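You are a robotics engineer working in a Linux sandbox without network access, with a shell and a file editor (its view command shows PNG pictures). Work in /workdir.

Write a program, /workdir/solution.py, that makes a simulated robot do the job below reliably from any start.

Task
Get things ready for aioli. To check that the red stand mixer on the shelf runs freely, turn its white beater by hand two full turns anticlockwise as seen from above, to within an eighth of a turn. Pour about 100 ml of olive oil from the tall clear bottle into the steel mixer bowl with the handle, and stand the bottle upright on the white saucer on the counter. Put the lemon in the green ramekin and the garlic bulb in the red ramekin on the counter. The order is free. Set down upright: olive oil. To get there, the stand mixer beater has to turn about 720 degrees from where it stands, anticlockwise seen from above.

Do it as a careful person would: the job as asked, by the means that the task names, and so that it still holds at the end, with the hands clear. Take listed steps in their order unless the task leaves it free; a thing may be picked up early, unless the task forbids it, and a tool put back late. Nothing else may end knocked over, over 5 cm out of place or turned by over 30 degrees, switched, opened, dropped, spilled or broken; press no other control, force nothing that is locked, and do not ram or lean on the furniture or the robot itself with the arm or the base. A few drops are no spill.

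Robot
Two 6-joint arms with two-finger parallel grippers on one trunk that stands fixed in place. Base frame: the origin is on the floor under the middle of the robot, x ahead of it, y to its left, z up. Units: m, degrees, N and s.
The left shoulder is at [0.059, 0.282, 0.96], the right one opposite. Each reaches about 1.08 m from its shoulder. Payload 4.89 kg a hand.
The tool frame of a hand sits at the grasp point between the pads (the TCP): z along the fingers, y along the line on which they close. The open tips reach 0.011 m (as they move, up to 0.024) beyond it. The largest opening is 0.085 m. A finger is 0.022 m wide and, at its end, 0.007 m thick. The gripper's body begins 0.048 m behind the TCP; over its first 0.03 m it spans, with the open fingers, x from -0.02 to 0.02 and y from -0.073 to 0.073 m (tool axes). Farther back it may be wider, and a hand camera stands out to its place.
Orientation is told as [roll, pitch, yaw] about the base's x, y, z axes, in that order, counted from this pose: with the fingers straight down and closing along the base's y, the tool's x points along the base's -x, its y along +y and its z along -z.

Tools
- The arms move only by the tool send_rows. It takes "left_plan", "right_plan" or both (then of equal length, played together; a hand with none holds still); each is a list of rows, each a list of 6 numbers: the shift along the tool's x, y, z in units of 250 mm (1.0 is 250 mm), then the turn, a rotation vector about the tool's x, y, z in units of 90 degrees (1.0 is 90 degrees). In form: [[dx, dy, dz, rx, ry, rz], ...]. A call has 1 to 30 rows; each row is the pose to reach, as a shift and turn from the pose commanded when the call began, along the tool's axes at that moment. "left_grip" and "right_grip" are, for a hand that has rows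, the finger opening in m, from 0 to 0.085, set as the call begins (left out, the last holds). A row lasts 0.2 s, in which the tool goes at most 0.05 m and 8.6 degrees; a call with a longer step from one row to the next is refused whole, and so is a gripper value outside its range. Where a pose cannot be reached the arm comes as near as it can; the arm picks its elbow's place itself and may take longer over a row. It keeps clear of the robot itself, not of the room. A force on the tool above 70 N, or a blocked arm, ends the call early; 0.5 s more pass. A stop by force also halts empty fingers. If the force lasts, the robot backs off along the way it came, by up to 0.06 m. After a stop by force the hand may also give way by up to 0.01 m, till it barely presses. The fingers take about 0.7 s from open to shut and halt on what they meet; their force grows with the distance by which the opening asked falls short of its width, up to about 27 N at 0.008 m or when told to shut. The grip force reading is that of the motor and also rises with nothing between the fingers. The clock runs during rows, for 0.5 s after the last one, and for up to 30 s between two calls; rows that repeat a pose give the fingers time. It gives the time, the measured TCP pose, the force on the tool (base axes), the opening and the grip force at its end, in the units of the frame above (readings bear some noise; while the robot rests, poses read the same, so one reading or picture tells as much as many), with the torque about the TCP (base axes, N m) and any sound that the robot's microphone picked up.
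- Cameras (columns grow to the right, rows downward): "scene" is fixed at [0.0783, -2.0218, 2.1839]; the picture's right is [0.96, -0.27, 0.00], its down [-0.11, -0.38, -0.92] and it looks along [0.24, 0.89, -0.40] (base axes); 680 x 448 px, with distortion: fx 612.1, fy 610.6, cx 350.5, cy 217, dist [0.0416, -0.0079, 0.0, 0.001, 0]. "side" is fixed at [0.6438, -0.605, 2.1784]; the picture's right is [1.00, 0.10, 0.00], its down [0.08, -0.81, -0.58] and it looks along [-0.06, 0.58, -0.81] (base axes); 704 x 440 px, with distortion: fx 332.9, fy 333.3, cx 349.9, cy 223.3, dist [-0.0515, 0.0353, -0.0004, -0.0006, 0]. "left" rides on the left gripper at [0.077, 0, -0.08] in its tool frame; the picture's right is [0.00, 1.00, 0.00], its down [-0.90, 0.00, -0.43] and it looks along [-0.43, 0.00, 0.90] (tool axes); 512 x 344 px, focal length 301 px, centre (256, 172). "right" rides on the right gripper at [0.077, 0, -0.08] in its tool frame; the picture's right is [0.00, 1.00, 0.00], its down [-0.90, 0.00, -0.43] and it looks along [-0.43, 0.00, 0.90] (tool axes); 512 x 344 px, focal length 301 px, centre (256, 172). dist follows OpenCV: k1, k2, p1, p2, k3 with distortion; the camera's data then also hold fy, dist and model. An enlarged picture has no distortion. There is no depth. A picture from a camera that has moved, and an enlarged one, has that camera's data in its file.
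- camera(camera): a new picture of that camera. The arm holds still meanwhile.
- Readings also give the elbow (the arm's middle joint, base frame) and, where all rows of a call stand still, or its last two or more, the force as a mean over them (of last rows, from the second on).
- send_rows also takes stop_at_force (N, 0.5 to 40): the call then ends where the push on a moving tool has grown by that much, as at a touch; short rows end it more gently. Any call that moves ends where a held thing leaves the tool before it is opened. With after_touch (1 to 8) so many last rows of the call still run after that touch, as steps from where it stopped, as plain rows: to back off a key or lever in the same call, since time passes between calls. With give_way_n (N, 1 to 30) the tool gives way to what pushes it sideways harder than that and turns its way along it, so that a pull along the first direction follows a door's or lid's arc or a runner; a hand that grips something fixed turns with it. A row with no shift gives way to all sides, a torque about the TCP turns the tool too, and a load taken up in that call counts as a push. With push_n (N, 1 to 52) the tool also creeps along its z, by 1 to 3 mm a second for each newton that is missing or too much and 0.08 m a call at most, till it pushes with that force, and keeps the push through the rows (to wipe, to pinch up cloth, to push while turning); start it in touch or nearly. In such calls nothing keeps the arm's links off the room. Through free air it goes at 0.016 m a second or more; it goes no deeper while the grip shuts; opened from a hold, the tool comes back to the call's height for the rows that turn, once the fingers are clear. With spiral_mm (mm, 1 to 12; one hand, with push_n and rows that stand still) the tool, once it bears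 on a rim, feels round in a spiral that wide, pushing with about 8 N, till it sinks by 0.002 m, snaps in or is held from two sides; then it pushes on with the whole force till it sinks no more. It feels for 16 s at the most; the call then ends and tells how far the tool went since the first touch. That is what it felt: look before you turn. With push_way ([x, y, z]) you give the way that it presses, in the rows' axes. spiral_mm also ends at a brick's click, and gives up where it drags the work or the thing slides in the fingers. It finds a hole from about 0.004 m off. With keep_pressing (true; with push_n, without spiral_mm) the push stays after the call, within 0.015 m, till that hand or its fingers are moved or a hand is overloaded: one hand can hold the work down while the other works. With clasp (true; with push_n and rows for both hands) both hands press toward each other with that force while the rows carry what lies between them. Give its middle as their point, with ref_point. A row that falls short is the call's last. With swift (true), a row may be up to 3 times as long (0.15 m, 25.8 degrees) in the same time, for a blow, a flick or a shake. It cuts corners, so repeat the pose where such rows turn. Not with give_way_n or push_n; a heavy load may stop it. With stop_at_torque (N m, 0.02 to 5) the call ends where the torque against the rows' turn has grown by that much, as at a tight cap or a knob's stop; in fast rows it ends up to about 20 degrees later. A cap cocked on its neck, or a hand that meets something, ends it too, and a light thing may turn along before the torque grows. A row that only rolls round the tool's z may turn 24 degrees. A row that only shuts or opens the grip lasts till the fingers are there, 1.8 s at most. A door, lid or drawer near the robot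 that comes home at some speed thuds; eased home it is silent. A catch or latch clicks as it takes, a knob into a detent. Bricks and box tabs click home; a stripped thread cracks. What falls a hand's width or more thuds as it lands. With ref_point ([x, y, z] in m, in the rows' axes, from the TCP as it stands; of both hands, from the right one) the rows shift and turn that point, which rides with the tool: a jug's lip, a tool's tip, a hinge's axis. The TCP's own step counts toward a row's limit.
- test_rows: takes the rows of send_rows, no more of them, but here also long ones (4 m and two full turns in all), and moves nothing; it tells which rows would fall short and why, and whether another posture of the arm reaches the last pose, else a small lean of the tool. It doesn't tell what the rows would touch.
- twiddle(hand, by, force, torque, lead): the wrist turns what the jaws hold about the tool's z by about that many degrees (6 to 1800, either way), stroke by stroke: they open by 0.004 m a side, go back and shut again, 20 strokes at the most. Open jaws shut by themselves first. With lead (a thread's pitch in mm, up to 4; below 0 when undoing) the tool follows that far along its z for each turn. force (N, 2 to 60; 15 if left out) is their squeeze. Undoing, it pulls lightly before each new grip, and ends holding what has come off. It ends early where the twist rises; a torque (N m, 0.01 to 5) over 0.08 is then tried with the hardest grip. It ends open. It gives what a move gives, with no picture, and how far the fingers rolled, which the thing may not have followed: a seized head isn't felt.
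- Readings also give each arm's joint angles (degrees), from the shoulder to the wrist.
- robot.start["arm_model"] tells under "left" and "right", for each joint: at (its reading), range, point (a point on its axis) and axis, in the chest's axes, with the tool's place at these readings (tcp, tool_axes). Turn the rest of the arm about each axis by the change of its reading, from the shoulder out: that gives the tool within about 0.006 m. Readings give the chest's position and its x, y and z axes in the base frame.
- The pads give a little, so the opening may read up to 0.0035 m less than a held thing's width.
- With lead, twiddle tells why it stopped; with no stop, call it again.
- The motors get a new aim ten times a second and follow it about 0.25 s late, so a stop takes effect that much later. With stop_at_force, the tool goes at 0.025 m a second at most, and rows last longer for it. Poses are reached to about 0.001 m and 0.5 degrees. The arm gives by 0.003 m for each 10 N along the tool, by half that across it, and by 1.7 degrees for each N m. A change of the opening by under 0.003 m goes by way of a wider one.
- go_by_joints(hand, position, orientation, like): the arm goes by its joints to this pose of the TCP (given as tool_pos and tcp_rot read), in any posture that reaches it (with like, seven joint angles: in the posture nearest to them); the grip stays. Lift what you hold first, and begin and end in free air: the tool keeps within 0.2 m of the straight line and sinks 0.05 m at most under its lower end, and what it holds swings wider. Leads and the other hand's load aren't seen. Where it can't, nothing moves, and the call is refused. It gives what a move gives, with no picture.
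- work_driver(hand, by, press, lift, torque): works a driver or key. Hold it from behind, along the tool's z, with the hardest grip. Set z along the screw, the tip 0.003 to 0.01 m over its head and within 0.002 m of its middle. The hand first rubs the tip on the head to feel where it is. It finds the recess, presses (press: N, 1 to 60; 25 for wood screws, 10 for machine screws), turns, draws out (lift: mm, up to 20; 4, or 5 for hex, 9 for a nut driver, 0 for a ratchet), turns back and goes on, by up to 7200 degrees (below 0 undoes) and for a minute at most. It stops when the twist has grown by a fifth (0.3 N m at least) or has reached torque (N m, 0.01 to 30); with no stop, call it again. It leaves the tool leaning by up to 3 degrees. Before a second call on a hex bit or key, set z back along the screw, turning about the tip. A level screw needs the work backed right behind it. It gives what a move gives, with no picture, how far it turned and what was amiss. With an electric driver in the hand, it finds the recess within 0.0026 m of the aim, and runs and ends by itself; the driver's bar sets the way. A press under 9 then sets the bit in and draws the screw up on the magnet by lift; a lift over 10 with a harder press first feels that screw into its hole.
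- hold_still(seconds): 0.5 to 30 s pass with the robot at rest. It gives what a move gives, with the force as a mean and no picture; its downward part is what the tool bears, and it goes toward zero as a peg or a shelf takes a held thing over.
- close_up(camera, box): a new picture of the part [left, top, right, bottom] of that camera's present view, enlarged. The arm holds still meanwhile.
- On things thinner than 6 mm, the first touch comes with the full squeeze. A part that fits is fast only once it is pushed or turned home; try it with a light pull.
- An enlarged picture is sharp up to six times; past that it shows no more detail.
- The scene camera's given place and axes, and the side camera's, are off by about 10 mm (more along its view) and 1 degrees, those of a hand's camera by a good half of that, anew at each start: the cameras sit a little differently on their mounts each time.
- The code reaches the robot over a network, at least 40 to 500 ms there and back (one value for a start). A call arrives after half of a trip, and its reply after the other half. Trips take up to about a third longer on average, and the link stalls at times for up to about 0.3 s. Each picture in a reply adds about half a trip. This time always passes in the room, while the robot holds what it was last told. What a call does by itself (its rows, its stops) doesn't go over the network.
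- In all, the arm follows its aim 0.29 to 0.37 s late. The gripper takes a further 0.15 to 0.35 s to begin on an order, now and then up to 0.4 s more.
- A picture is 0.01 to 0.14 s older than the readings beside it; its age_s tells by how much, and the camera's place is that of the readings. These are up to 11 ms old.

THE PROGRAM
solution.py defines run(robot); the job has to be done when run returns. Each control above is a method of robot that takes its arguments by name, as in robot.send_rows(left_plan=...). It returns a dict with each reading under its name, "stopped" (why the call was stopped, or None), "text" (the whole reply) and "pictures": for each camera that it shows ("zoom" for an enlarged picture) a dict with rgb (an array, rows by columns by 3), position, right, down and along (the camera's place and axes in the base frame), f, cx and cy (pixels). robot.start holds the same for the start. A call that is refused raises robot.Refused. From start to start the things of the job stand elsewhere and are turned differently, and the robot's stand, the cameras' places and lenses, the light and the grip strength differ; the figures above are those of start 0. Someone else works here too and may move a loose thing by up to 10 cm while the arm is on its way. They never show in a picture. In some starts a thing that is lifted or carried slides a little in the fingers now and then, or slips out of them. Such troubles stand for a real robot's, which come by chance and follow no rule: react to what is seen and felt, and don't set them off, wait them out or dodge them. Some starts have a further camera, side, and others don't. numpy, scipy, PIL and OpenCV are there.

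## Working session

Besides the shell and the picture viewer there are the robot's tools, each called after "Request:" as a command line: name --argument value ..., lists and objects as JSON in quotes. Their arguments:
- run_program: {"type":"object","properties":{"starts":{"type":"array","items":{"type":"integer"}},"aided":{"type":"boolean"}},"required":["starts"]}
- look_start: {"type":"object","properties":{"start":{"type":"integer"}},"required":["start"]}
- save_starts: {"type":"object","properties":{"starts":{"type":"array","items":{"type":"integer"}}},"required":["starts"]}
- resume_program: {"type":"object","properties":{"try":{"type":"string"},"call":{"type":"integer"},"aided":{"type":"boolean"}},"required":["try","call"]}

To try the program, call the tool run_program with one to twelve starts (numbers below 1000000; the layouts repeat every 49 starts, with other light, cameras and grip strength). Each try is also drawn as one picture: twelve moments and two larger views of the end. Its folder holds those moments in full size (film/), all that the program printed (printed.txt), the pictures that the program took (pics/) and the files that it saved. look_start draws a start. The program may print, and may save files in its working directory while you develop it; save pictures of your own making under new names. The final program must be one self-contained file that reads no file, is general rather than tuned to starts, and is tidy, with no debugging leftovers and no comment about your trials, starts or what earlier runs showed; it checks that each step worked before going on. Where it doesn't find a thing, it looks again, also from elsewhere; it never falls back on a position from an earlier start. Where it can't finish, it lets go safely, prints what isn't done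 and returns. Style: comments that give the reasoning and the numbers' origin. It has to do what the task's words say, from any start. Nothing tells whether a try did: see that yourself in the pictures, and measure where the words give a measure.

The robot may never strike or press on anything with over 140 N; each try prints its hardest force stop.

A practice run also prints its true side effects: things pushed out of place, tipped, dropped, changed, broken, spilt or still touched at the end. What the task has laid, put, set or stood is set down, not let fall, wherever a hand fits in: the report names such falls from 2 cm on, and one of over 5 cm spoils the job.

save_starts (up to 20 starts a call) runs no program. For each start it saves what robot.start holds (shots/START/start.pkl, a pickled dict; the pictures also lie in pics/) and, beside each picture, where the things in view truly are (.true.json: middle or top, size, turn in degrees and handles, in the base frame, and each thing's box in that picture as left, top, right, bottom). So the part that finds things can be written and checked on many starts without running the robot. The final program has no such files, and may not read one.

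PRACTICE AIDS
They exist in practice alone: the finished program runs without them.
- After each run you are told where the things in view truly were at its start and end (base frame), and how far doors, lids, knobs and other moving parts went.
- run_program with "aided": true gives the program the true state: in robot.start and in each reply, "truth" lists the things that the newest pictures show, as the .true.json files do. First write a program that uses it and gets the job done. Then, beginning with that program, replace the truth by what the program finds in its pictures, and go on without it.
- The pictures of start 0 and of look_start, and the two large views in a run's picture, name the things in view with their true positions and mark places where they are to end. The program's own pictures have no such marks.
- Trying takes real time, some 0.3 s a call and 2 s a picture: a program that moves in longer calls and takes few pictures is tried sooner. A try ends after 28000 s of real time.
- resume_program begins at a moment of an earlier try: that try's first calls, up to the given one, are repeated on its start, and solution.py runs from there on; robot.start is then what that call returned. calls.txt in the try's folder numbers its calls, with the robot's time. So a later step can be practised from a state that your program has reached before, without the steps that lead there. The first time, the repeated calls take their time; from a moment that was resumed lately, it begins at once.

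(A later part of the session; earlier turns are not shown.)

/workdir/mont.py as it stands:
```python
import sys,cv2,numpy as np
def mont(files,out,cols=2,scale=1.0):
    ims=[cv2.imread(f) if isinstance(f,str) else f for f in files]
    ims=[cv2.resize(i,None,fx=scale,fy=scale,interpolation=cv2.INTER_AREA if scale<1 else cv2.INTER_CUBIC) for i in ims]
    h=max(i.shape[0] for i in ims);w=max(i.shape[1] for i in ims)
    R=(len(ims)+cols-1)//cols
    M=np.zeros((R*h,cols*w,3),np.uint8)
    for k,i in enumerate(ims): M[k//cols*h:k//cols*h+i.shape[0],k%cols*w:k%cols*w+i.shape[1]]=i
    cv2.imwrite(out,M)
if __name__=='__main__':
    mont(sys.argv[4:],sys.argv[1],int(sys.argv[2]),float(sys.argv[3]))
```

View /tmp/a.png

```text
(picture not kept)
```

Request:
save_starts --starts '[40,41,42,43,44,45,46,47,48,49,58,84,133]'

```text
shots/40: start.pkl, pics/000_scene.true.json, pics/000_right.true.json, pics/000_left.true.json, pics/000_side.true.json
shots/41: start.pkl, pics/000_scene.true.json, pics/000_right.true.json, pics/000_left.true.json, pics/000_side.true.json
shots/42: start.pkl, pics/000_scene.true.json, pics/000_right.true.json, pics/000_left.true.json, pics/000_side.true.json
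shots/43: start.pkl, pics/000_scene.true.json, pics/000_right.true.json, pics/000_left.true.json, pics/000_side.true.json
shots/44: start.pkl, pics/000_scene.true.json, pics/000_right.true.json, pics/000_left.true.json, pics/000_side.true.json
shots/45: start.pkl, pics/000_scene.true.json, pics/000_right.true.json, pics/000_left.true.json, pics/000_side.true.json
shots/46: start.pkl, pics/000_scene.true.json, pics/000_right.true.json, pics/000_left.true.json, pics/000_side.true.json
shots/47: start.pkl, pics/000_scene.true.json, pics/000_right.true.json, pics/000_left.true.json, pics/000_side.true.json
shots/48: start.pkl, pics/000_scene.true.json, pics/000_right.true.json, pics/000_left.true.json, pics/000_side.true.json
shots/49: start.pkl, pics/000_scene.true.json, pics/000_right.true.json, pics/000_left.true.json, pics/000_side.true.json
shots/58: start.pkl, pics/000_scene.true.json, pics/000_right.true.json, pics/000_left.true.json, pics/000_side.true.json
shots/84: start.pkl, pics/000_scene.true.json, pics/000_right.true.json, pics/000_left.true.json, pics/000_side.true.json
shots/133: start.pkl, pics/000_scene.true.json, pics/000_right.true.json, pics/000_left.true.json, pics/000_side.true.json
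```

```bash
cd /workdir; cat > tab.py <<'E'
import json,pickle,glob,numpy as np
for s in list(range(40,50))+[58,84,133]:
    d=pickle.load(open(f'shots/{s}/start.pkl','rb'))
    t=json.load(open(f'shots/{s}/pics/000_scene.true.json'))['things']
    b=np.array(t[0]['centre'][:2]); o=b-[0.8,0.27]
    g={}
    for x in t:
        n=x['name']
        if n=='ramekin': n='ram2' if 'ram1' in g else 'ram1'
        if n in('olive oil bottle','mixer bowl','saucer','lemon','ram1','ram2','garlic bulb'):
            g[n]=np.array(x['centre'][:2])-o
    print(s,b,t[0]['now'],'side' in d['pictures'],d['pictures']['scene']['position'].round(2),' '.join(f'{k[:4]}({v[0]:.2f},{v[1]:.2f})' for k,v in g.items()))
from collections import Counter
c=Counter()
for s in range(49):
    t=json.load(open(f'shots/{s}/pics/000_scene.true.json'))['things']
    c[tuple(t[0]['centre'][:2])]+=1
print(c)
E
python3 tab.py; python3 mont.py /tmp/a.png 2 1 shots/{9,18}/pics/000_side.png shots/{9,18}/pics/000_left.png
```

```text
40 [0.85 0.32] 0.0 True [-0.01 -1.22  1.58] oliv(0.46,0.22) mixe(0.57,0.40) sauc(0.48,-0.11) lemo(0.47,-0.47) ram1(0.84,0.04) garl(0.52,0.08) ram2(0.98,-0.14)
41 [0.75 0.32] 0.0 True [ 0.05 -2.07  2.14] oliv(0.51,0.19) mixe(0.60,0.42) sauc(0.50,-0.10) lemo(0.47,-0.43) ram1(0.82,0.01) garl(0.42,0.08) ram2(0.85,0.17)
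42 [0.85 0.27] 0.0 True [ 0.14 -1.65  1.59] oliv(0.51,0.19) mixe(0.57,0.41) sauc(0.46,-0.10) lemo(0.44,-0.34) ram1(0.66,-0.15) garl(0.43,0.10) ram2(0.88,-0.09)
43 [0.8  0.27] 0.0 True [ 0.15 -1.3   1.6 ] oliv(0.51,0.20) mixe(0.47,0.40) sauc(0.50,-0.09) lemo(0.42,-0.40) ram1(0.75,-0.13) garl(0.52,0.09) ram2(0.87,0.01)
44 [0.85 0.32] 0.0 True [-0.35 -1.39  1.87] oliv(0.44,0.20) mixe(0.60,0.43) sauc(0.46,-0.10) lemo(0.43,-0.40) ram1(0.76,-0.05) garl(0.50,0.07) ram2(0.95,-0.29)
45 [0.8  0.27] 0.0 True [ 0.01 -1.58  2.03] oliv(0.47,0.21) mixe(0.53,0.42) sauc(0.61,-0.09) lemo(0.46,-0.43) ram1(0.82,-0.14) garl(0.45,0.07) ram2(0.81,0.05)
46 [0.8  0.27] 0.0 True [ 0.14 -1.31  1.65] oliv(0.51,0.18) mixe(0.57,0.41) sauc(0.51,-0.08) lemo(0.43,-0.42) ram1(0.68,-0.10) garl(0.42,0.07) ram2(0.93,-0.04)
47 [0.85 0.32] 0.0 True [ 0.31 -0.98  1.5 ] oliv(0.45,0.19) mixe(0.60,0.40) sauc(0.52,-0.12) lemo(0.43,-0.44) ram1(0.82,0.07) garl(0.52,0.09) ram2(0.93,-0.10)
48 [0.85 0.27] 0.0 True [-0.14 -1.02  1.55] oliv(0.42,0.22) mixe(0.61,0.41) sauc(0.51,-0.08) lemo(0.44,-0.24) ram1(0.70,-0.11) garl(0.42,0.09) ram2(0.83,0.01)
49 [0.85 0.27] 0.0 True [ 0.46 -1.29  1.73] oliv(0.42,0.19) mixe(0.54,0.41) sauc(0.51,-0.12) lemo(0.44,-0.35) ram1(0.68,-0.06) garl(0.42,0.07) ram2(0.99,-0.02)
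58 [0.65 0.62] 0.0 True [-0.91  0.7   1.84] oliv(0.50,0.23) mixe(0.58,0.43) sauc(0.46,-0.07) lemo(0.49,-0.48) ram1(0.67,-0.06) garl(0.52,0.13) ram2(0.82,0.05)
84 [ 0.67 -1.  ] 0.0 True [-1.2  -0.31  1.71] oliv(0.75,0.61) mixe(0.93,0.49) sauc(0.45,0.62) lemo(0.17,0.65) ram1(0.63,0.21) garl(0.66,0.60) ram2(0.34,0.08)
133 [ 0.67 -1.  ] 0.0 True [-0.79 -0.2   1.77] oliv(0.75,0.61) mixe(0.93,0.49) sauc(0.45,0.62) lemo(0.17,0.65) ram1(0.63,0.21) garl(0.66,0.60) ram2(0.34,0.08)
Counter({(0.8, 0.27): 18, (0.85, 0.32): 9, (0.85, 0.27): 7, (0.75, 0.27): 6, (0.8, 0.32): 3, (0.75, 0.32): 3, (0.65, 0.62): 1, (0.75, 0.42): 1, (0.67, -1.0): 1})
```

View /tmp/a.png

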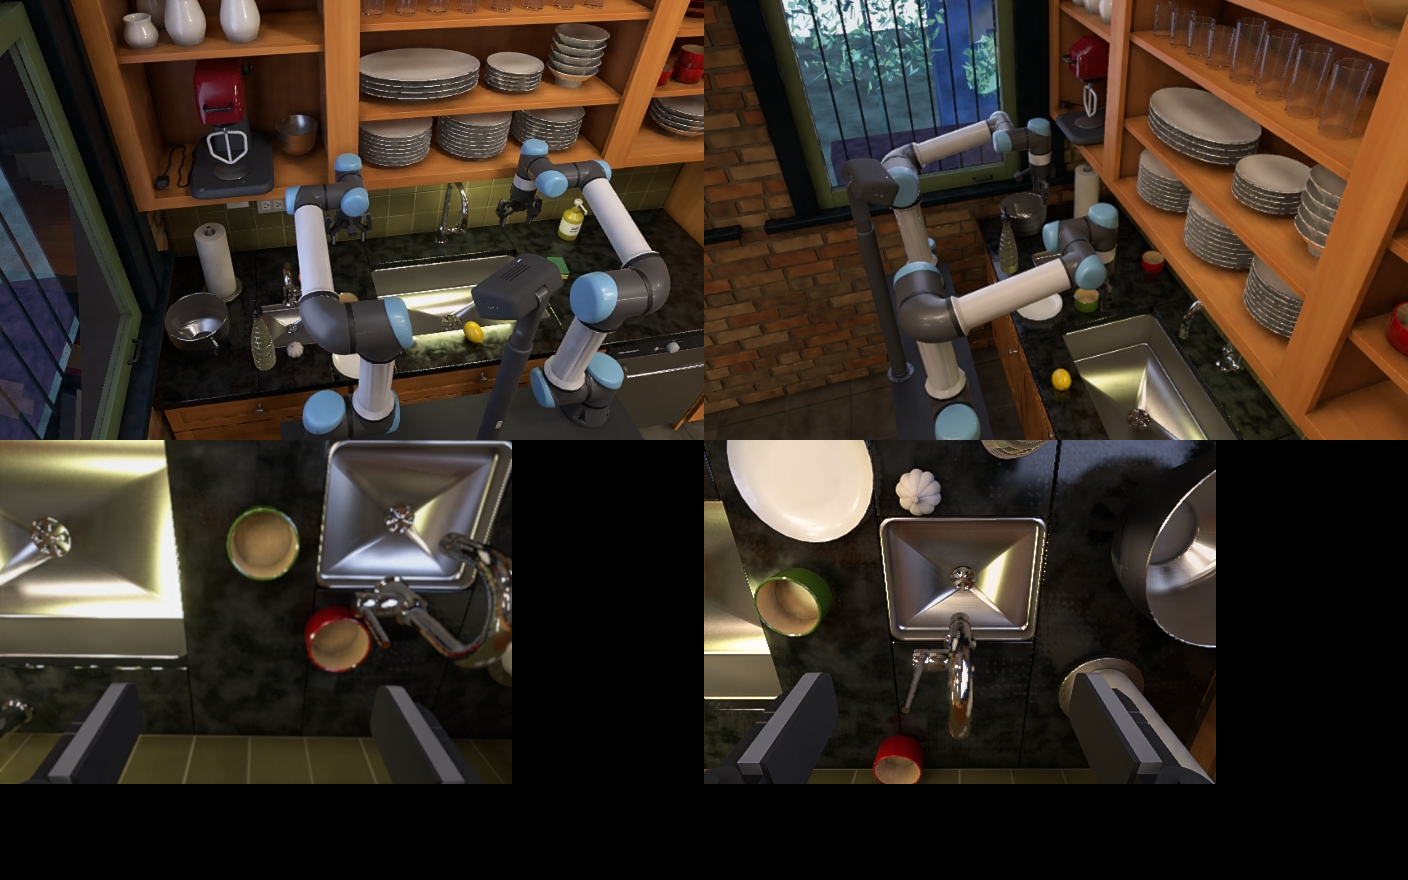

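```bash
mkdir -p /workdir/dev && cd /workdir/dev && cat > kin0.py <<'E'
import numpy as np
from scipy.spatial.transform import Rotation as Rot
DOWN=np.diag([-1.,1.,-1.])
def rpy(r): return Rot.from_euler('xyz',r,degrees=True).as_matrix()@DOWN
def pose_of(rep,h): return np.array(rep[h+'_tool_pos']),rpy(rep[h+'_tcp_rot'])
class Simple:
    def __init__(s,robot):
        s.r=robot; s.last=robot.start
        s.cmd={h:pose_of(robot.start,h) for h in('left','right')}
    def go(s,h,p,R,step=0.04,ang=7,**kw):
        p0,R0=s.cmd[h]; p=np.array(p,float)
        rv=Rot.from_matrix(R0.T@R).as_rotvec()
        n=max(1,int(np.ceil(max(np.linalg.norm(p-p0)/step,np.degrees(np.linalg.norm(rv))/ang))))
        P=[(p0+(p-p0)*k/n,R0@Rot.from_rotvec(rv*k/n).as_matrix()) for k in range(1,n+1)]
        return s.path(h,P,**kw)
    def path(s,h,P,**kw):
        for i in range(0,len(P),30):
            p0,R0=s.cmd[h]
            rows=[[*(R0.T@(p-p0)/0.25),*(Rot.from_matrix(R0.T@R).as_rotvec()/(np.pi/2))] for p,R in P[i:i+30]]
            rows=[[float(x) for x in r] for r in rows]
            s.last=s.r.send_rows(**{h+'_plan':rows},**kw)
            s.cmd[h]=P[i:i+30][-1]
            if s.last['stopped']:
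                print('STOP',s.last['stopped']); s.cmd[h]=pose_of(s.last,h); break
        return s.last
E
cd /workdir; cat > solution.py <<'E'
import sys,os,time
import numpy as np
def run(robot):
    print(os.getcwd(),os.listdir('.'),os.path.exists('/workdir/dev/kin0.py'))
    print([a for a in dir(robot) if not a.startswith('_')])
    r=robot.send_rows(left_plan=[[0,0,-0.05,0,0,0]]); print(r['text']); print(list(r),list(r['pictures']))
    for s in (0.5,2,5,10,30,30):
        r=robot.hold_still(seconds=s); print(s,r['clock'],r['left_wrist_force'],r['left_ft_torque'],r['right_wrist_force'],r['right_ft_torque'])
    print(r['text'])
    r=robot.send_rows(left_plan=[[0,0,0,0,0,0]]*10); print(r['text'])
    r=robot.test_rows(left_plan=[[0,0,-0.05,0,0,0],[-4,0,0,0,0,0]]); print({k:v for k,v in r.items() if k!='pictures'})
    r=robot.camera(camera='left'); print(r['text'],list(r))
    import json
    t={x['name']:x for x in robot.start['truth']} if isinstance(robot.start['truth'],list) else robot.start['truth']
    print(robot.start['truth'])
    for cam in('scene','side'):
        c=robot.start['pictures'][cam]
        for P,half in(([0.65,0.62,1.55],0.22),([0.346,0.585,1.02],0.18)):
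            d=np.array(P)-c['position']; z=d@c['along']; u=c['cx']+c['f']*(d@c['right'])/z; v=c['cy']+c['f']*(d@c['down'])/z; h=half*c['f']/z
            r=robot.close_up(camera=cam,box=[int(u-h),int(max(0,v-h)),int(u+h),int(v+h)])
            print({k:(v if k!='rgb' else v.shape) for k,v in r['pictures']['zoom'].items()})
E
```

```text
(no output)
```

Request:
run_program --starts '[9]' --aided true

```text
start 9: the program ran to its end; ended at 89 s after 14 calls; force stops 0; side effects: none; picture: runs/004_start9/film.png
truly, at the start (base frame, m): stand mixer beater middle [0.65, 0.62, 1.526], turned to 0.0 degrees (shut 0.0, open 180.0); olive oil bottle middle [0.346, 0.585, 1.022], turned 177.0 degrees; mixer bowl middle [0.434, 0.781, 0.945], turned -149.0 degrees; saucer middle [0.308, 0.278, 0.882], turned 81.0 degrees; lemon middle [0.336, -0.129, 0.898], turned 24.0 degrees; ramekin middle [0.523, 0.288, 0.896], turned -30.0 degrees; garlic bulb middle [0.37, 0.484, 0.896], turned -82.0 degrees; ramekin middle [0.67, 0.403, 0.896], turned -65.0 degrees; drinking water tap spout middle [0.56, 0.485, 1.039], turned to 0.0 degrees (shut 0.0, open 60.0); mixer tap spout middle [0.774, -0.17, 1.14], turned to 0.0 degrees (shut 0.0, open 60.0); salad plate middle [0.74, -0.175, 1.409], turned -90.0 degrees; salad plate middle [0.74, -0.176, 1.423], turned -90.0 degrees; salad plate middle [0.74, -0.174, 1.438], turned -90.0 degrees; soup plate middle [0.74, -0.44, 1.41], turned -90.0 degrees; salad plate middle [0.74, -0.175, 1.452], turned -90.0 degrees; drinking water tap lever middle [0.604, 0.425, 0.939], turned to 0.0 degrees (shut 0.0, open 40.0)
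truly, at the end (base frame, m): stand mixer beater middle [0.65, 0.62, 1.526], turned to 0.0 degrees (shut 0.0, open 180.0); olive oil bottle middle [0.346, 0.585, 1.022], turned 177.0 degrees; mixer bowl middle [0.434, 0.781, 0.945], turned -149.0 degrees; saucer middle [0.308, 0.278, 0.882], turned 81.0 degrees; lemon middle [0.336, -0.129, 0.898], turned 24.0 degrees; ramekin middle [0.523, 0.288, 0.896], turned -30.0 degrees; garlic bulb middle [0.37, 0.484, 0.896], turned -82.0 degrees; ramekin middle [0.67, 0.403, 0.896], turned -65.0 degrees; drinking water tap spout middle [0.56, 0.485, 1.039], turned to 0.0 degrees (shut 0.0, open 60.0); mixer tap spout middle [0.774, -0.17, 1.14], turned to 0.0 degrees (shut 0.0, open 60.0); salad plate middle [0.74, -0.175, 1.409], turned -90.0 degrees; salad plate middle [0.74, -0.176, 1.423], turned -90.0 degrees; salad plate middle [0.74, -0.174, 1.438], turned -90.0 degrees; soup plate middle [0.74, -0.44, 1.41], turned -90.0 degrees; dinner plate middle [0.74, 0.1, 1.409], turned -90.0 degrees; salad plate middle [0.74, -0.175, 1.452], turned -90.0 degrees
truly, parts that move: stand mixer beater turns from 0 (shut) to 180 (open) degrees: 0 at the start, 0 to 0 on the way, 0 at the end; drinking water tap spout turns from 0 (shut) to 60 (open) degrees: 0 at the start, 0 to 0 on the way, 0 at the end; mixer tap spout turns from 0 (shut) to 60 (open) degrees: 0 at the start, 0 to 0 on the way, 0 at the end; drinking water tap lever turns from 0 (shut) to 40 (open) degrees: 0 at the start, 0 to 0 on the way, 0 at the end
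403, 0.896], 'size': [0.092, 0.092, 0.052], 'yaw': -65.0, 'tilt': 0, 'foot_top_z': [0.87, 0.922]}, {'name': 'drinking water tap spout', 'centre': [0.56, 0.485, 1.039], 'handles': [[0.505, 0.485, 1.012]], 'moves': 'turns', 'axis': [0.0, 0.0, 1.0], 'pivot': [0.604, 0.485, 0.96], 'now': 0.0, 'shut_open': [0.0, 60.0]}, {'name': 'mixer tap spout', 'centre': [0.774, -0.17, 1.14], 'handles': [[0.662, -0.17, 1.103]], 'moves': 'turns', 'axis': [0.0, 0.0, 1.0], 'pivot': [0.852, -0.17, 0.96], 'now': 0.0, 'shut_open': [0.0, 60.0]}, {'name': 'salad plate', 'centre': [0.74, -0.175, 1.409], 'size': [0.236, 0.236, 0.028], 'yaw': -90.0, 'tilt': 0, 'foot_top_z': [1.395, 1.423]}, {'name': 'salad plate', 'centre': [0.74, -0.176, 1.423], 'size': [0.236, 0.236, 0.028], 'yaw': -90.0, 'tilt': 0, 'foot_top_z': [1.409, 1.437]}, {'name': 'salad plate', 'centre': [0.74, -0.174, 1.438], 'size': [0.236, 0.236, 0.028], 'yaw': -90.0, 'tilt': 0, 'foot_top_z': [1.424, 1.452]}, {'name': 'soup plate', 'centre': [0.74, -0.44, 1.41], 'size': [0.22, 0.22, 0.03], 'yaw': -90.0, 'tilt': 0, 'foot_top_z': [1.395, 1.425]}, {'name': 'salad plate', 'centre': [0.74, -0.175, 1.452], 'size': [0.236, 0.236, 0.028], 'yaw': -90.0, 'tilt': 0, 'foot_top_z': [1.438, 1.466]}, {'name': 'drinking water tap lever', 'centre': [0.604, 0.425, 0.939], 'handles': [[0.604, 0.42, 1.005]], 'moves': 'turns', 'axis': [0.0, -1.0, 0.0], 'pivot': [0.604, 0.439, 0.92], 'now': 0.0, 'shut_open': [0.0, 40.0]}]
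{'position': array([-0.5395,  0.7452,  1.7329]), 'right': array([-0.3844, -0.9232,  0.    ]), 'down': array([-0.3356,  0.1397, -0.9316]), 'along': array([ 0.86  , -0.3581, -0.3635]), 'f': 1160.8, 'cx': 688.1, 'cy': 476.9, 'age_s': 0.107, 'rgb': (449, 680, 3)}
{'position': array([-0.5395,  0.7452,  1.7329]), 'right': array([-0.3844, -0.9232,  0.    ]), 'down': array([-0.3356,  0.1397, -0.9316]), 'along': array([ 0.86  , -0.3581, -0.3635]), 'f': 1352.0, 'cx': 581.7, 'cy': -203.1, 'age_s': 0.113, 'rgb': (449, 680, 3)}
{'position': array([-0.6901,  0.4652,  2.2888]), 'right': array([-0.1616, -0.9868,  0.    ]), 'down': array([-0.6259,  0.1025, -0.7732]), 'along': array([ 0.763 , -0.125 , -0.6342]), 'f': 1463.4, 'cx': 724.7, 'cy': 473.8, 'age_s': 0.117, 'rgb': (442, 704, 3)}
{'position': array([-0.6901,  0.4652,  2.2888]), 'right': array([-0.1616, -0.9868,  0.    ]), 'down': array([-0.6259,  0.1025, -0.7732]), 'along': array([ 0.763 , -0.125 , -0.6342]), 'f': 1910.3, 'cx': 702.8, 'cy': -196.6, 'age_s': 0.11, 'rgb': (442, 704, 3)}
```

```bash
cd /workdir; ls runs/004_start9 runs/004_start9/pics; cut -c1-420 runs/004_start9/printed.txt | grep -v "^right_\|^chest\|elbow" | head -70; cat runs/004_start9/calls.txt | cut -c1-200
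```

```text
runs/004_start9:
calls.txt
film
film.png
pics
printed.txt
solution.py

runs/004_start9/pics:
000_left.json
000_left.png
000_right.json
000_right.png
000_scene.json
000_scene.png
000_side.json
000_side.png
015_left.json
015_left.png
016_zoom.json
016_zoom.png
017_zoom.json
017_zoom.png
018_zoom.json
018_zoom.png
019_zoom.json
019_zoom.png
/workdir/runs/004_start9 ['.link', 'solution.py', 'printed.txt', 'pics'] True
['Refused', 'start']
clock: 1.1
left_tool_pos: [0.5137, 0.2813, 1.2429]
left_tcp_rot: [0.0, 0.0, 0.0]
left_wrist_force: [-0.2, 0.2, 0.4]
left_ft_torque: [-0.03, 0.04, 0.01]
left_gripper_width: 0.0854
left_finger_force: 0.0
left_joint angles: [0.6, -3.2, 0.0, 78.4, 75.2, 90.0, 0.6]
left joints allow a turn about the tool's z of: [170.0, -170.0]
0.5 2.4 [-0.6, -0.7, -0.2] [0.02, 0.0, -0.01] [-0.3, -0.9, -0.7] [-0.04, -0.01, 0.03]
2 5.1 [-0.4, 0.4, 0.8] [0.04, -0.01, 0.02] [-0.8, -0.4, -0.4] [0.01, 0.02, 0.0]
5 11.0 [-0.1, 0.2, 0.3] [-0.02, 0.02, 0.02] [0.5, -0.4, 0.0] [-0.02, -0.01, 0.01]
10 21.7 [-0.4, 0.4, 0.3] [0.0, -0.03, 0.01] [-1.0, -0.1, 0.2] [-0.03, -0.02, 0.02]
30 52.6 [-0.8, 0.2, -0.3] [0.0, 0.01, 0.0] [0.7, -0.8, -0.6] [0.02, 0.0, -0.03]
30 83.5 [1.0, -0.1, 1.1] [0.03, 0.0, -0.01] [0.4, 0.2, -0.5] [0.0, -0.02, 0.01]
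clock: 83.5
left_tool_pos: [0.5137, 0.2813, 1.2428]
left_tcp_rot: [0.0, 0.0, 0.0]
left_wrist_force: [1.0, -0.1, 1.1]
left_mean force: [0.0, 0.04, -0.01]
left_ft_torque: [0.03, 0.0, -0.01]
left_gripper_width: 0.0854
left_finger_force: 0.2
left_joint angles: [0.6, -3.2, 0.0, 78.4, 75.2, 90.0, 0.6]
clock: 86.5
left_tool_pos: [0.5137, 0.2813, 1.2428]
left_tcp_rot: [0.0, 0.0, 0.0]
left_wrist_force: [0.3, -0.4, 0.2]
left_mean force: [-0.16, 0.09, -0.15]
left_ft_torque: [0.0, -0.01, 0.02]
left_gripper_width: 0.0854
left_finger_force: 0.1
left_joint angles: [0.6, -3.2, 0.0, 78.4, 75.2, 90.0, 0.6]
left joints allow a turn about the tool's z of: [170.0, -170.0]
{'stopped': None, 'text': 'left hand would fall short: row 2 (row 2: joint 3 at its end (1 is at the shoulder); short by 0.732 m and 0.0 degrees; no clear posture reaches the last pose from here)', 'left hand would fall short': 'row 2 (row 2: joint 3 at its end (1 is at the shoulder); short by 0.732 m and 0.0 degrees; no clear posture reaches the last pose from here)', 'truth': [{'name': 'stand mixer beater', 'centre
taken ['stopped', 'text', 'taken', 'truth', 'pictures']
[{'name': 'stand mixer beater', 'centre': [0.65, 0.62, 1.526], 'moves': 'turns', 'axis': [0.0, 0.0, 1.0], 'pivot': [0.65, 0.62, 1.583], 'now': 0.0, 'shut_open': [0.0, 180.0]}, {'name': 'olive oil bottle', 'centre': [0.346, 0.585, 1.022], 'size': [0.069, 0.069, 0.305], 'yaw': 177.0, 'tilt': 0, 'foot_top_z': [0.87, 1.175]}, {'name': 'mixer bowl', 'centre': [0.434, 0.781, 0.945], 'size': [0.237, 0.2, 0.15], 'yaw': -149.
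{'position': array([-0.5395,  0.7452,  1.7329]), 'right': array([-0.3844, -0.9232,  0.    ]), 'down': array([-0.3356,  0.1397, -0.9316]), 'along': array([ 0.86  , -0.3581, -0.3635]), 'f': 1160.8, 'cx': 688.1, 'cy': 476.9, 'age_s': 0.107, 'rgb': (449, 680, 3)}
{'position': array([-0.5395,  0.7452,  1.7329]), 'right': array([-0.3844, -0.9232,  0.    ]), 'down': array([-0.3356,  0.1397, -0.9316]), 'along': array([ 0.86  , -0.3581, -0.3635]), 'f': 1352.0, 'cx': 581.7, 'cy': -203.1, 'age_s': 0.113, 'rgb': (449, 680, 3)}
{'position': array([-0.6901,  0.4652,  2.2888]), 'right': array([-0.1616, -0.9868,  0.    ]), 'down': array([-0.6259,  0.1025, -0.7732]), 'along': array([ 0.763 , -0.125 , -0.6342]), 'f': 1463.4, 'cx': 724.7, 'cy': 473.8, 'age_s': 0.117, 'rgb': (442, 704, 3)}
{'position': array([-0.6901,  0.4652,  2.2888]), 'right': array([-0.1616, -0.9868,  0.    ]), 'down': array([-0.6259,  0.1025, -0.7732]), 'along': array([ 0.763 , -0.125 , -0.6342]), 'f': 1910.3, 'cx': 702.8, 'cy': -196.6, 'age_s': 0.11, 'rgb': (442, 704, 3)}
1 1.1 s send_rows
2 2.4 s hold_still
3 5.1 s hold_still
4 11.0 s hold_still
5 21.7 s hold_still
6 52.6 s hold_still
7 83.5 s hold_still
8 86.5 s send_rows
9 86.7 s test_rows
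10 87.0 s camera
11 87.5 s close_up
12 87.9 s close_up
13 88.3 s close_up
14 88.9 s close_up
```

```bash
cd /workdir; grep -n "stopped'" runs/004_start9/printed.txt | head -1 | cut -c1-600; python3 mont.py /tmp/a.png 2 1 runs/004_start9/pics/01[6-9]_zoom.png
```

```text
23:['stopped', 'text', 'clock', 'left_tool_pos', 'left_tcp_rot', 'left_wrist_force', 'left_ft_torque', 'left_gripper_width', 'left_finger_force', 'left_joint angles', 'left_elbow', 'right_tool_pos', 'right_tcp_rot', 'right_wrist_force', 'right_ft_torque', 'right_gripper_width', 'right_finger_force', 'right_joint angles', 'right_elbow', "left joints allow a turn about the tool's z of", 'chest position', 'chest axes', 'truth', 'pictures'] []
```

View /tmp/a.png

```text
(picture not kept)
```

```bash
cd /workdir; ls dev runs
```

```text
dev:
kin0.py

runs:
004_start9
```

```bash
cd /workdir/dev; cat > util.py <<'E'
import pickle,json,numpy as np,cv2,glob,os,sys
sys.path.insert(0,'/workdir')
from mont import mont
def load(s):
    d=pickle.load(open(f'/workdir/shots/{s}/start.pkl','rb'))
    t=json.load(open(f'/workdir/shots/{s}/pics/000_scene.true.json'))['things']
    b=np.array(t[0]['centre'][:2]+[0]); yaw=-np.pi/2 if b[1]<-0.5 else 0
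    R=np.array([[np.cos(yaw),-np.sin(yaw),0],[np.sin(yaw),np.cos(yaw),0],[0,0,1]])
    return d,t,b,R
def loadpic(png):
    c=json.load(open(png[:-4]+'.json'))
    c={k:(np.array(v) if isinstance(v,list) else v) for k,v in c.items()}
    c['rgb']=cv2.imread(png)[:,:,::-1].copy(); return c
def proj(c,P):
    d=np.asarray(P,float)-c['position']; z=d@c['along']; zz=np.maximum(z,1e-3)
    x=d@c['right']/zz; y=d@c['down']/zz
    if 'dist' in c:
        k1,k2,p1,p2,k3=c['dist']; r2=np.minimum(x*x+y*y,2.5); k=1+k1*r2+k2*r2**2+k3*r2**3
        x,y=x*k+2*p1*x*y+p2*(r2+2*x*x),y*k+p1*(r2+2*y*y)+2*p2*x*y
    return np.stack([c['cx']+c['f']*x,c['cy']+c.get('fy',c['f'])*y],-1),z
def ray(c,uv):
    uv=np.asarray(uv,float)
    x=(uv[...,0]-c['cx'])/c['f']; y=(uv[...,1]-c['cy'])/c.get('fy',c['f'])
    if 'dist' in c:
        p=cv2.undistortPoints(np.stack([x,y],-1).reshape(-1,1,2),np.eye(3),np.array(c['dist'])).reshape(uv.shape); x,y=p[...,0],p[...,1]
    return x[...,None]*c['right']+y[...,None]*c['down']+c['along']
def onplane(c,uv,ax,val):
    r=ray(c,uv); t=(val-c['position'][ax])/r[...,ax]; return c['position']+t[...,None]*r
def sample(c,P):
    uv,z=proj(c,P); h,w=c['rgb'].shape[:2]
    im=cv2.remap(c['rgb'],(uv[...,0]-.5).astype('f4'),(uv[...,1]-.5).astype('f4'),cv2.INTER_LINEAR).astype('f4')
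    im[(z<0.05)|(uv[...,0]<1)|(uv[...,0]>w-1)|(uv[...,1]<1)|(uv[...,1]>h-1)]=np.nan
    return im
def grid(im,a0,da,b0,db,step=0.1):
    im=np.ascontiguousarray(im)
    for v in np.arange(-3,3,step):
        x=int(round((v-a0)/da)); y=int(round((v-b0)/db))
        if 0<=x<im.shape[1]: cv2.line(im,(x,0),(x,8),(0,255,255),1); cv2.putText(im,f'{v:.2f}',(x-14,20),0,0.35,(0,255,255),1)
        if 0<=y<im.shape[0]: cv2.line(im,(0,y),(8,y),(0,255,255),1); cv2.putText(im,f'{v:.2f}',(10,y+4),0,0.35,(0,255,255),1)
        for w in np.arange(-3,3,step):
            y=int(round((w-b0)/db))
            if 0<=x<im.shape[1] and 0<=y<im.shape[0]: cv2.circle(im,(x,y),1,(255,255,0),-1)
    return im
E
cat > ortho.py <<'E'
from util import *
import warnings; warnings.simplefilter('ignore')
res=0.0015
v=np.arange(0.45,-1.55,-res); u=np.arange(0.4,-0.55,-res)
V,U=np.meshgrid(v,u); P=np.stack([U,V,0*U+0.87],-1)
L=[]
for s in [9,18,58,0,2,3,20,22,4,5]:
    d,t,b,R=load(s)
    for h in('left','right'):
        c=d['pictures'][h]; im=sample(c,P@R.T+b); uv,_=proj(c,P@R.T+b)
        im[(uv[...,1]>215)&((uv[...,0]<170)|(uv[...,0]>350))]=np.nan
        L.append(im.astype('f2'))
M=np.nan_to_num(np.nanmedian(np.array(L),0).astype('f4'))
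M=(255*(M/255)**0.6).astype('u1')[:,:,::-1]
cv2.imwrite('/tmp/a.png',grid(M,v[0],-res,u[0],-res))
E
python3 ortho.py
```

```text
(no output)
```

View /tmp/a.png

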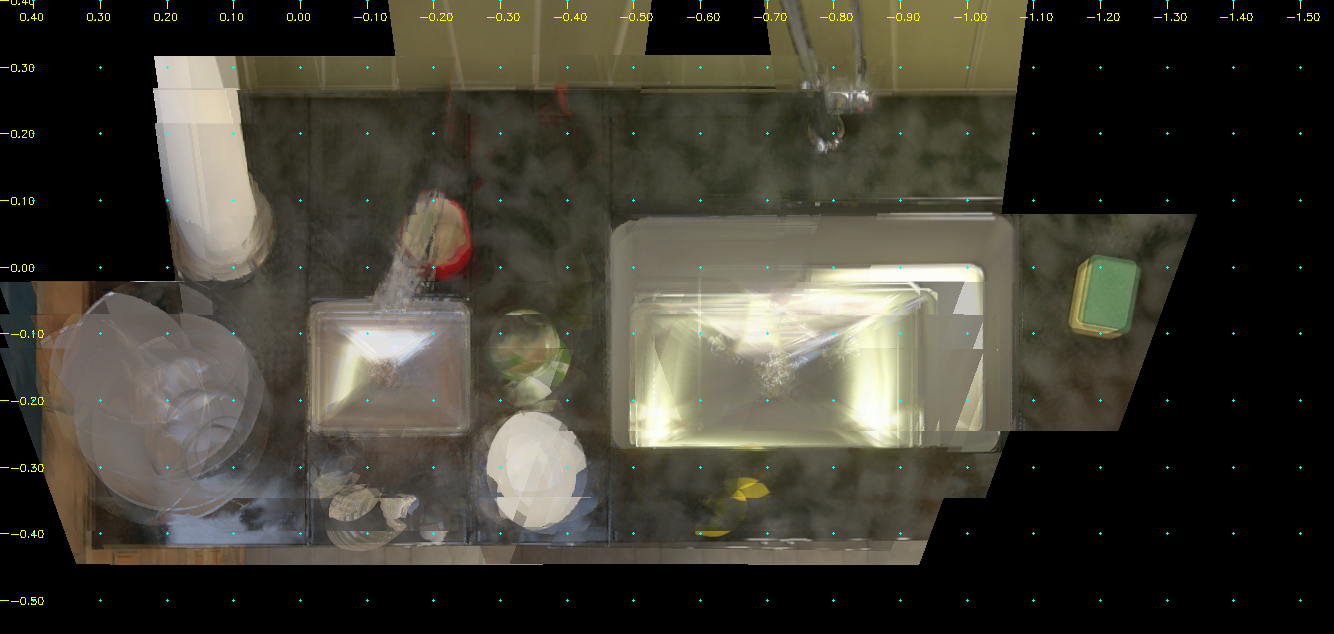

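```bash
cd /workdir/dev; cat > ortho2.py <<'E'
from util import *
import warnings; warnings.simplefilter('ignore')
S=[load(s) for s in list(range(50))+[58,84,133]]
def stack(P,cams=('scene','side'),flt=None):
    L=[]
    for d,t,b,R in S:
        for h in cams:
            c=d['pictures'][h]
            if flt and not flt(R.T@(c['position']-b)): continue
            L.append(sample(c,P@R.T+b).astype('f2'))
    return np.array(L)
res=0.005
v=np.arange(0.45,-1.2,-res); z=np.arange(2.0,1.2,-res)
V,Z=np.meshgrid(v,z)
for u in np.arange(-0.14,0.0,0.01):
    L=stack(np.stack([0*V+u,V,Z],-1)).astype('f4'); M=np.nanmedian(L,0); g=M[...,0]
    print(round(u,2),np.nanmean(np.abs(np.diff(g,axis=1))**2),np.nanmean(np.abs(np.diff(g,axis=0))**2))
E
python3 ortho2.py
```

```text
-0.14 17.096542 40.37047
-0.13 17.48383 41.748165
-0.12 16.926197 39.84823
-0.11 16.844563 42.704407
-0.1 17.029867 41.991905
-0.09 17.201231 44.021263
-0.08 17.682413 46.871025
-0.07 18.555006 52.738476
-0.06 17.324265 53.49122
-0.05 19.447582 54.07688
-0.04 18.86354 55.336086
-0.03 18.512186 58.80822
-0.02 19.032866 61.18225
-0.01 18.11629 61.14017
0.0 18.063797 59.84866
```

```bash
cd /workdir; cat > solution.py <<'E'
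import sys; sys.path.insert(0,'/workdir/dev')
from kin0 import *
def run(robot):
    s=Simple(robot)
    def shot(h,p,r):
        rep=s.go(h,p,rpy(r)); print(h,p,r,rep[h+'_tool_pos'],rep[h+'_tcp_rot'],rep[h+'_joint angles']); robot.camera(camera=h)
    shot('left',[0.50,0.28,1.42],[0,-30,0])
    shot('left',[0.50,0.28,1.45],[0,-65,0])
    shot('left',[0.65,0.28,1.50],[0,-65,0])
    robot.close_up(camera='scene',box=[230,80,400,192])
    robot.close_up(camera='side',box=[280,60,460,172])
    shot('left',[0.62,0.12,1.50],[0,-65,35])
    shot('left',[0.62,0.38,1.50],[0,-65,-25])
    shot('left',[0.55,0.28,1.28],[0,-75,0])
    shot('left',[0.50,0.28,1.35],[0,-65,0])
    shot('right',[0.50,-0.28,1.25],[0,-65,0])
    shot('right',[0.50,-0.18,1.25],[0,-65,50])
    shot('right',[0.42,-0.05,1.05],[0,-65,70])
    robot.close_up(camera='scene',box=[210,180,380,292])
    robot.close_up(camera='side',box=[220,200,400,312])
    shot('right',[0.50,-0.25,1.10],[0,-65,55])
    shot('right',[0.70,-0.25,1.05],[0,-65,85])
E
```

```text
(no output)
```

Request:
run_program --starts '[0]'

```text
start 0: the program ran to its end; ended at 41 s after 28 calls; force stops 0; side effects: none; picture: runs/005_start0/film.png
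truly, at the start (base frame, m): stand mixer beater middle [0.85, 0.27, 1.526], turned to 0.0 degrees (shut 0.0, open 180.0); olive oil bottle middle [0.467, 0.194, 1.022], turned 75.0 degrees; mixer bowl middle [0.591, 0.41, 0.945], turned 31.0 degrees; saucer middle [0.558, -0.117, 0.882], turned -84.0 degrees; lemon middle [0.485, -0.353, 0.898], turned -48.0 degrees; ramekin middle [0.729, -0.055, 0.896], turned 2.0 degrees; garlic bulb middle [0.469, 0.067, 0.896], turned -69.0 degrees; ramekin middle [1.044, -0.024, 0.896], turned -167.0 degrees; drinking water tap spout middle [0.76, 0.135, 1.039], turned to 0.0 degrees (shut 0.0, open 60.0); mixer plug middle [0.831, 0.476, 1.416], turned 90.0 degrees
truly, at the end (base frame, m): stand mixer beater middle [0.85, 0.27, 1.526], turned to 0.0 degrees (shut 0.0, open 180.0); olive oil bottle middle [0.467, 0.194, 1.022], turned 75.0 degrees; mixer bowl middle [0.591, 0.41, 0.945], turned 31.0 degrees; saucer middle [0.558, -0.117, 0.882], turned -84.0 degrees; lemon middle [0.485, -0.353, 0.898], turned -48.0 degrees; ramekin middle [0.729, -0.055, 0.896], turned 2.0 degrees; garlic bulb middle [0.469, 0.067, 0.896], turned -69.0 degrees; ramekin middle [1.044, -0.024, 0.896], turned -167.0 degrees; drinking water tap lever middle [0.804, 0.075, 0.939], turned to 0.0 degrees (shut 0.0, open 40.0); drinking water tap spout middle [0.76, 0.135, 1.039], turned to 0.0 degrees (shut 0.0, open 60.0); mixer plug middle [0.831, 0.476, 1.416], turned 90.0 degrees; mixer tap spout middle [0.974, -0.52, 1.14], turned to 0.0 degrees (shut 0.0, open 60.0); dinner plate middle [0.94, -0.25, 1.409], turned -90.0 degrees; dinner plate middle [0.94, -0.251, 1.423], turned -90.0 degrees
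truly, parts that move: stand mixer beater turns from 0 (shut) to 180 (open) degrees: 0 at the start, 0 to 0 on the way, 0 at the end; drinking water tap spout turns from 0 (shut) to 60 (open) degrees: 0 at the start, 0 to 0 on the way, 0 at the end; stand mixer head turns from 0 (shut) to 50 (open) degrees: -0 at the start, -0 to -0 on the way, -0 at the end; stand mixer speed dial turns from 0 (shut) to 120 (open) degrees: 0 at the start, 0 to 0 on the way, 0 at the end; drinking water tap lever turns from 0 (shut) to 40 (open) degrees: 0 at the start, 0 to 0 on the way, 0 at the end; mixer tap spout turns from 0 (shut) to 60 (open) degrees: 0 at the start, 0 to 0 on the way, 0 at the end
left [0.5, 0.28, 1.42] [0, -30, 0] [0.5021, 0.2805, 1.4197] [-0.1, -30.0, 0.1] [0.9, -13.2, 0.0, 71.6, 88.4, 90.4, 0.9]
left [0.5, 0.28, 1.45] [0, -65, 0] [0.4999, 0.2799, 1.4503] [0.2, -64.9, -0.2] [1.6, -26.6, 0.0, 98.4, 136.7, 91.5, 0.6]
left [0.65, 0.28, 1.5] [0, -65, 0] [0.6484, 0.2822, 1.4995] [0.2, -64.9, -0.2] [0.6, -5.7, 0.0, 76.5, 135.7, 90.6, 0.2]
left [0.62, 0.12, 1.5] [0, -65, 35] [0.6205, 0.1295, 1.4993] [0.8, -64.9, 32.5] [33.5, 15.0, 0.0, 49.7, 104.7, 146.4, 44.4]
STOP stopped in row 9 (left hand): the arm was blocked (forearm on something outside); the commanded pose is now the measured one
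left [0.62, 0.38, 1.5] [0, -65, -25] [0.6276, 0.3729, 1.5015] [0.5, -65.1, -26.5] [-28.6, -10.5, 0.0, 78.4, 119.2, 42.4, -30.8]
left [0.55, 0.28, 1.28] [0, -75, 0] [0.5509, 0.2781, 1.2806] [0.3, -75.1, -0.2] [1.8, -19.0, 0.0, 126.2, 182.3, 91.8, 0.4]
left [0.5, 0.28, 1.35] [0, -65, 0] [0.5012, 0.2809, 1.3482] [-0.2, -65.2, 0.2] [1.4, -29.3, 0.0, 115.1, 151.0, 91.2, 0.7]
right [0.5, -0.28, 1.25] [0, -65, 0] [0.5004, -0.2798, 1.2489] [0.7, -65.0, -0.6] [1.4, -28.6, 0.0, 129.2, 165.6, 91.0, 0.8]
right [0.5, -0.18, 1.25] [0, -65, 50] [0.4994, -0.1811, 1.2506] [-0.7, -65.1, 50.5] [-12.5, -25.4, 0.0, 124.6, 144.4, 36.7, -38.8]
right [0.42, -0.05, 1.05] [0, -65, 70] [0.4202, -0.0491, 1.0493] [-0.6, -65.1, 70.4] [6.1, -3.0, 0.0, 143.4, 184.1, 35.7, -40.7]
right [0.5, -0.25, 1.1] [0, -65, 55] [0.5013, -0.2515, 1.0989] [-0.2, -65.5, 55.3] [-27.3, -21.6, 0.0, 139.5, 133.9, 25.6, -72.4]
right [0.7, -0.25, 1.05] [0, -65, 85] [0.7, -0.2508, 1.0508] [-0.4, -65.1, 85.4] [-17.0, 22.0, 0.0, 92.2, 90.1, 27.4, -116.9]
```

```bash
cd /workdir; ls runs/005_start0/pics/*.png | xargs -n1 basename | tr '\n' ' '; P=runs/005_start0/pics; python3 mont.py /tmp/a.png 3 1 $(ls $P/*_left.png | tail -n +3) $(ls $P/*_right.png | tail -n +2| head -3)
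```

```text
000_left.png 000_right.png 000_scene.png 000_side.png 002_left.png 005_left.png 007_left.png 008_zoom.png 009_zoom.png 012_left.png 014_left.png 017_left.png 019_left.png 022_right.png 024_right.png 027_right.png 028_zoom.png 029_zoom.png 031_right.png 034_right.png 
```

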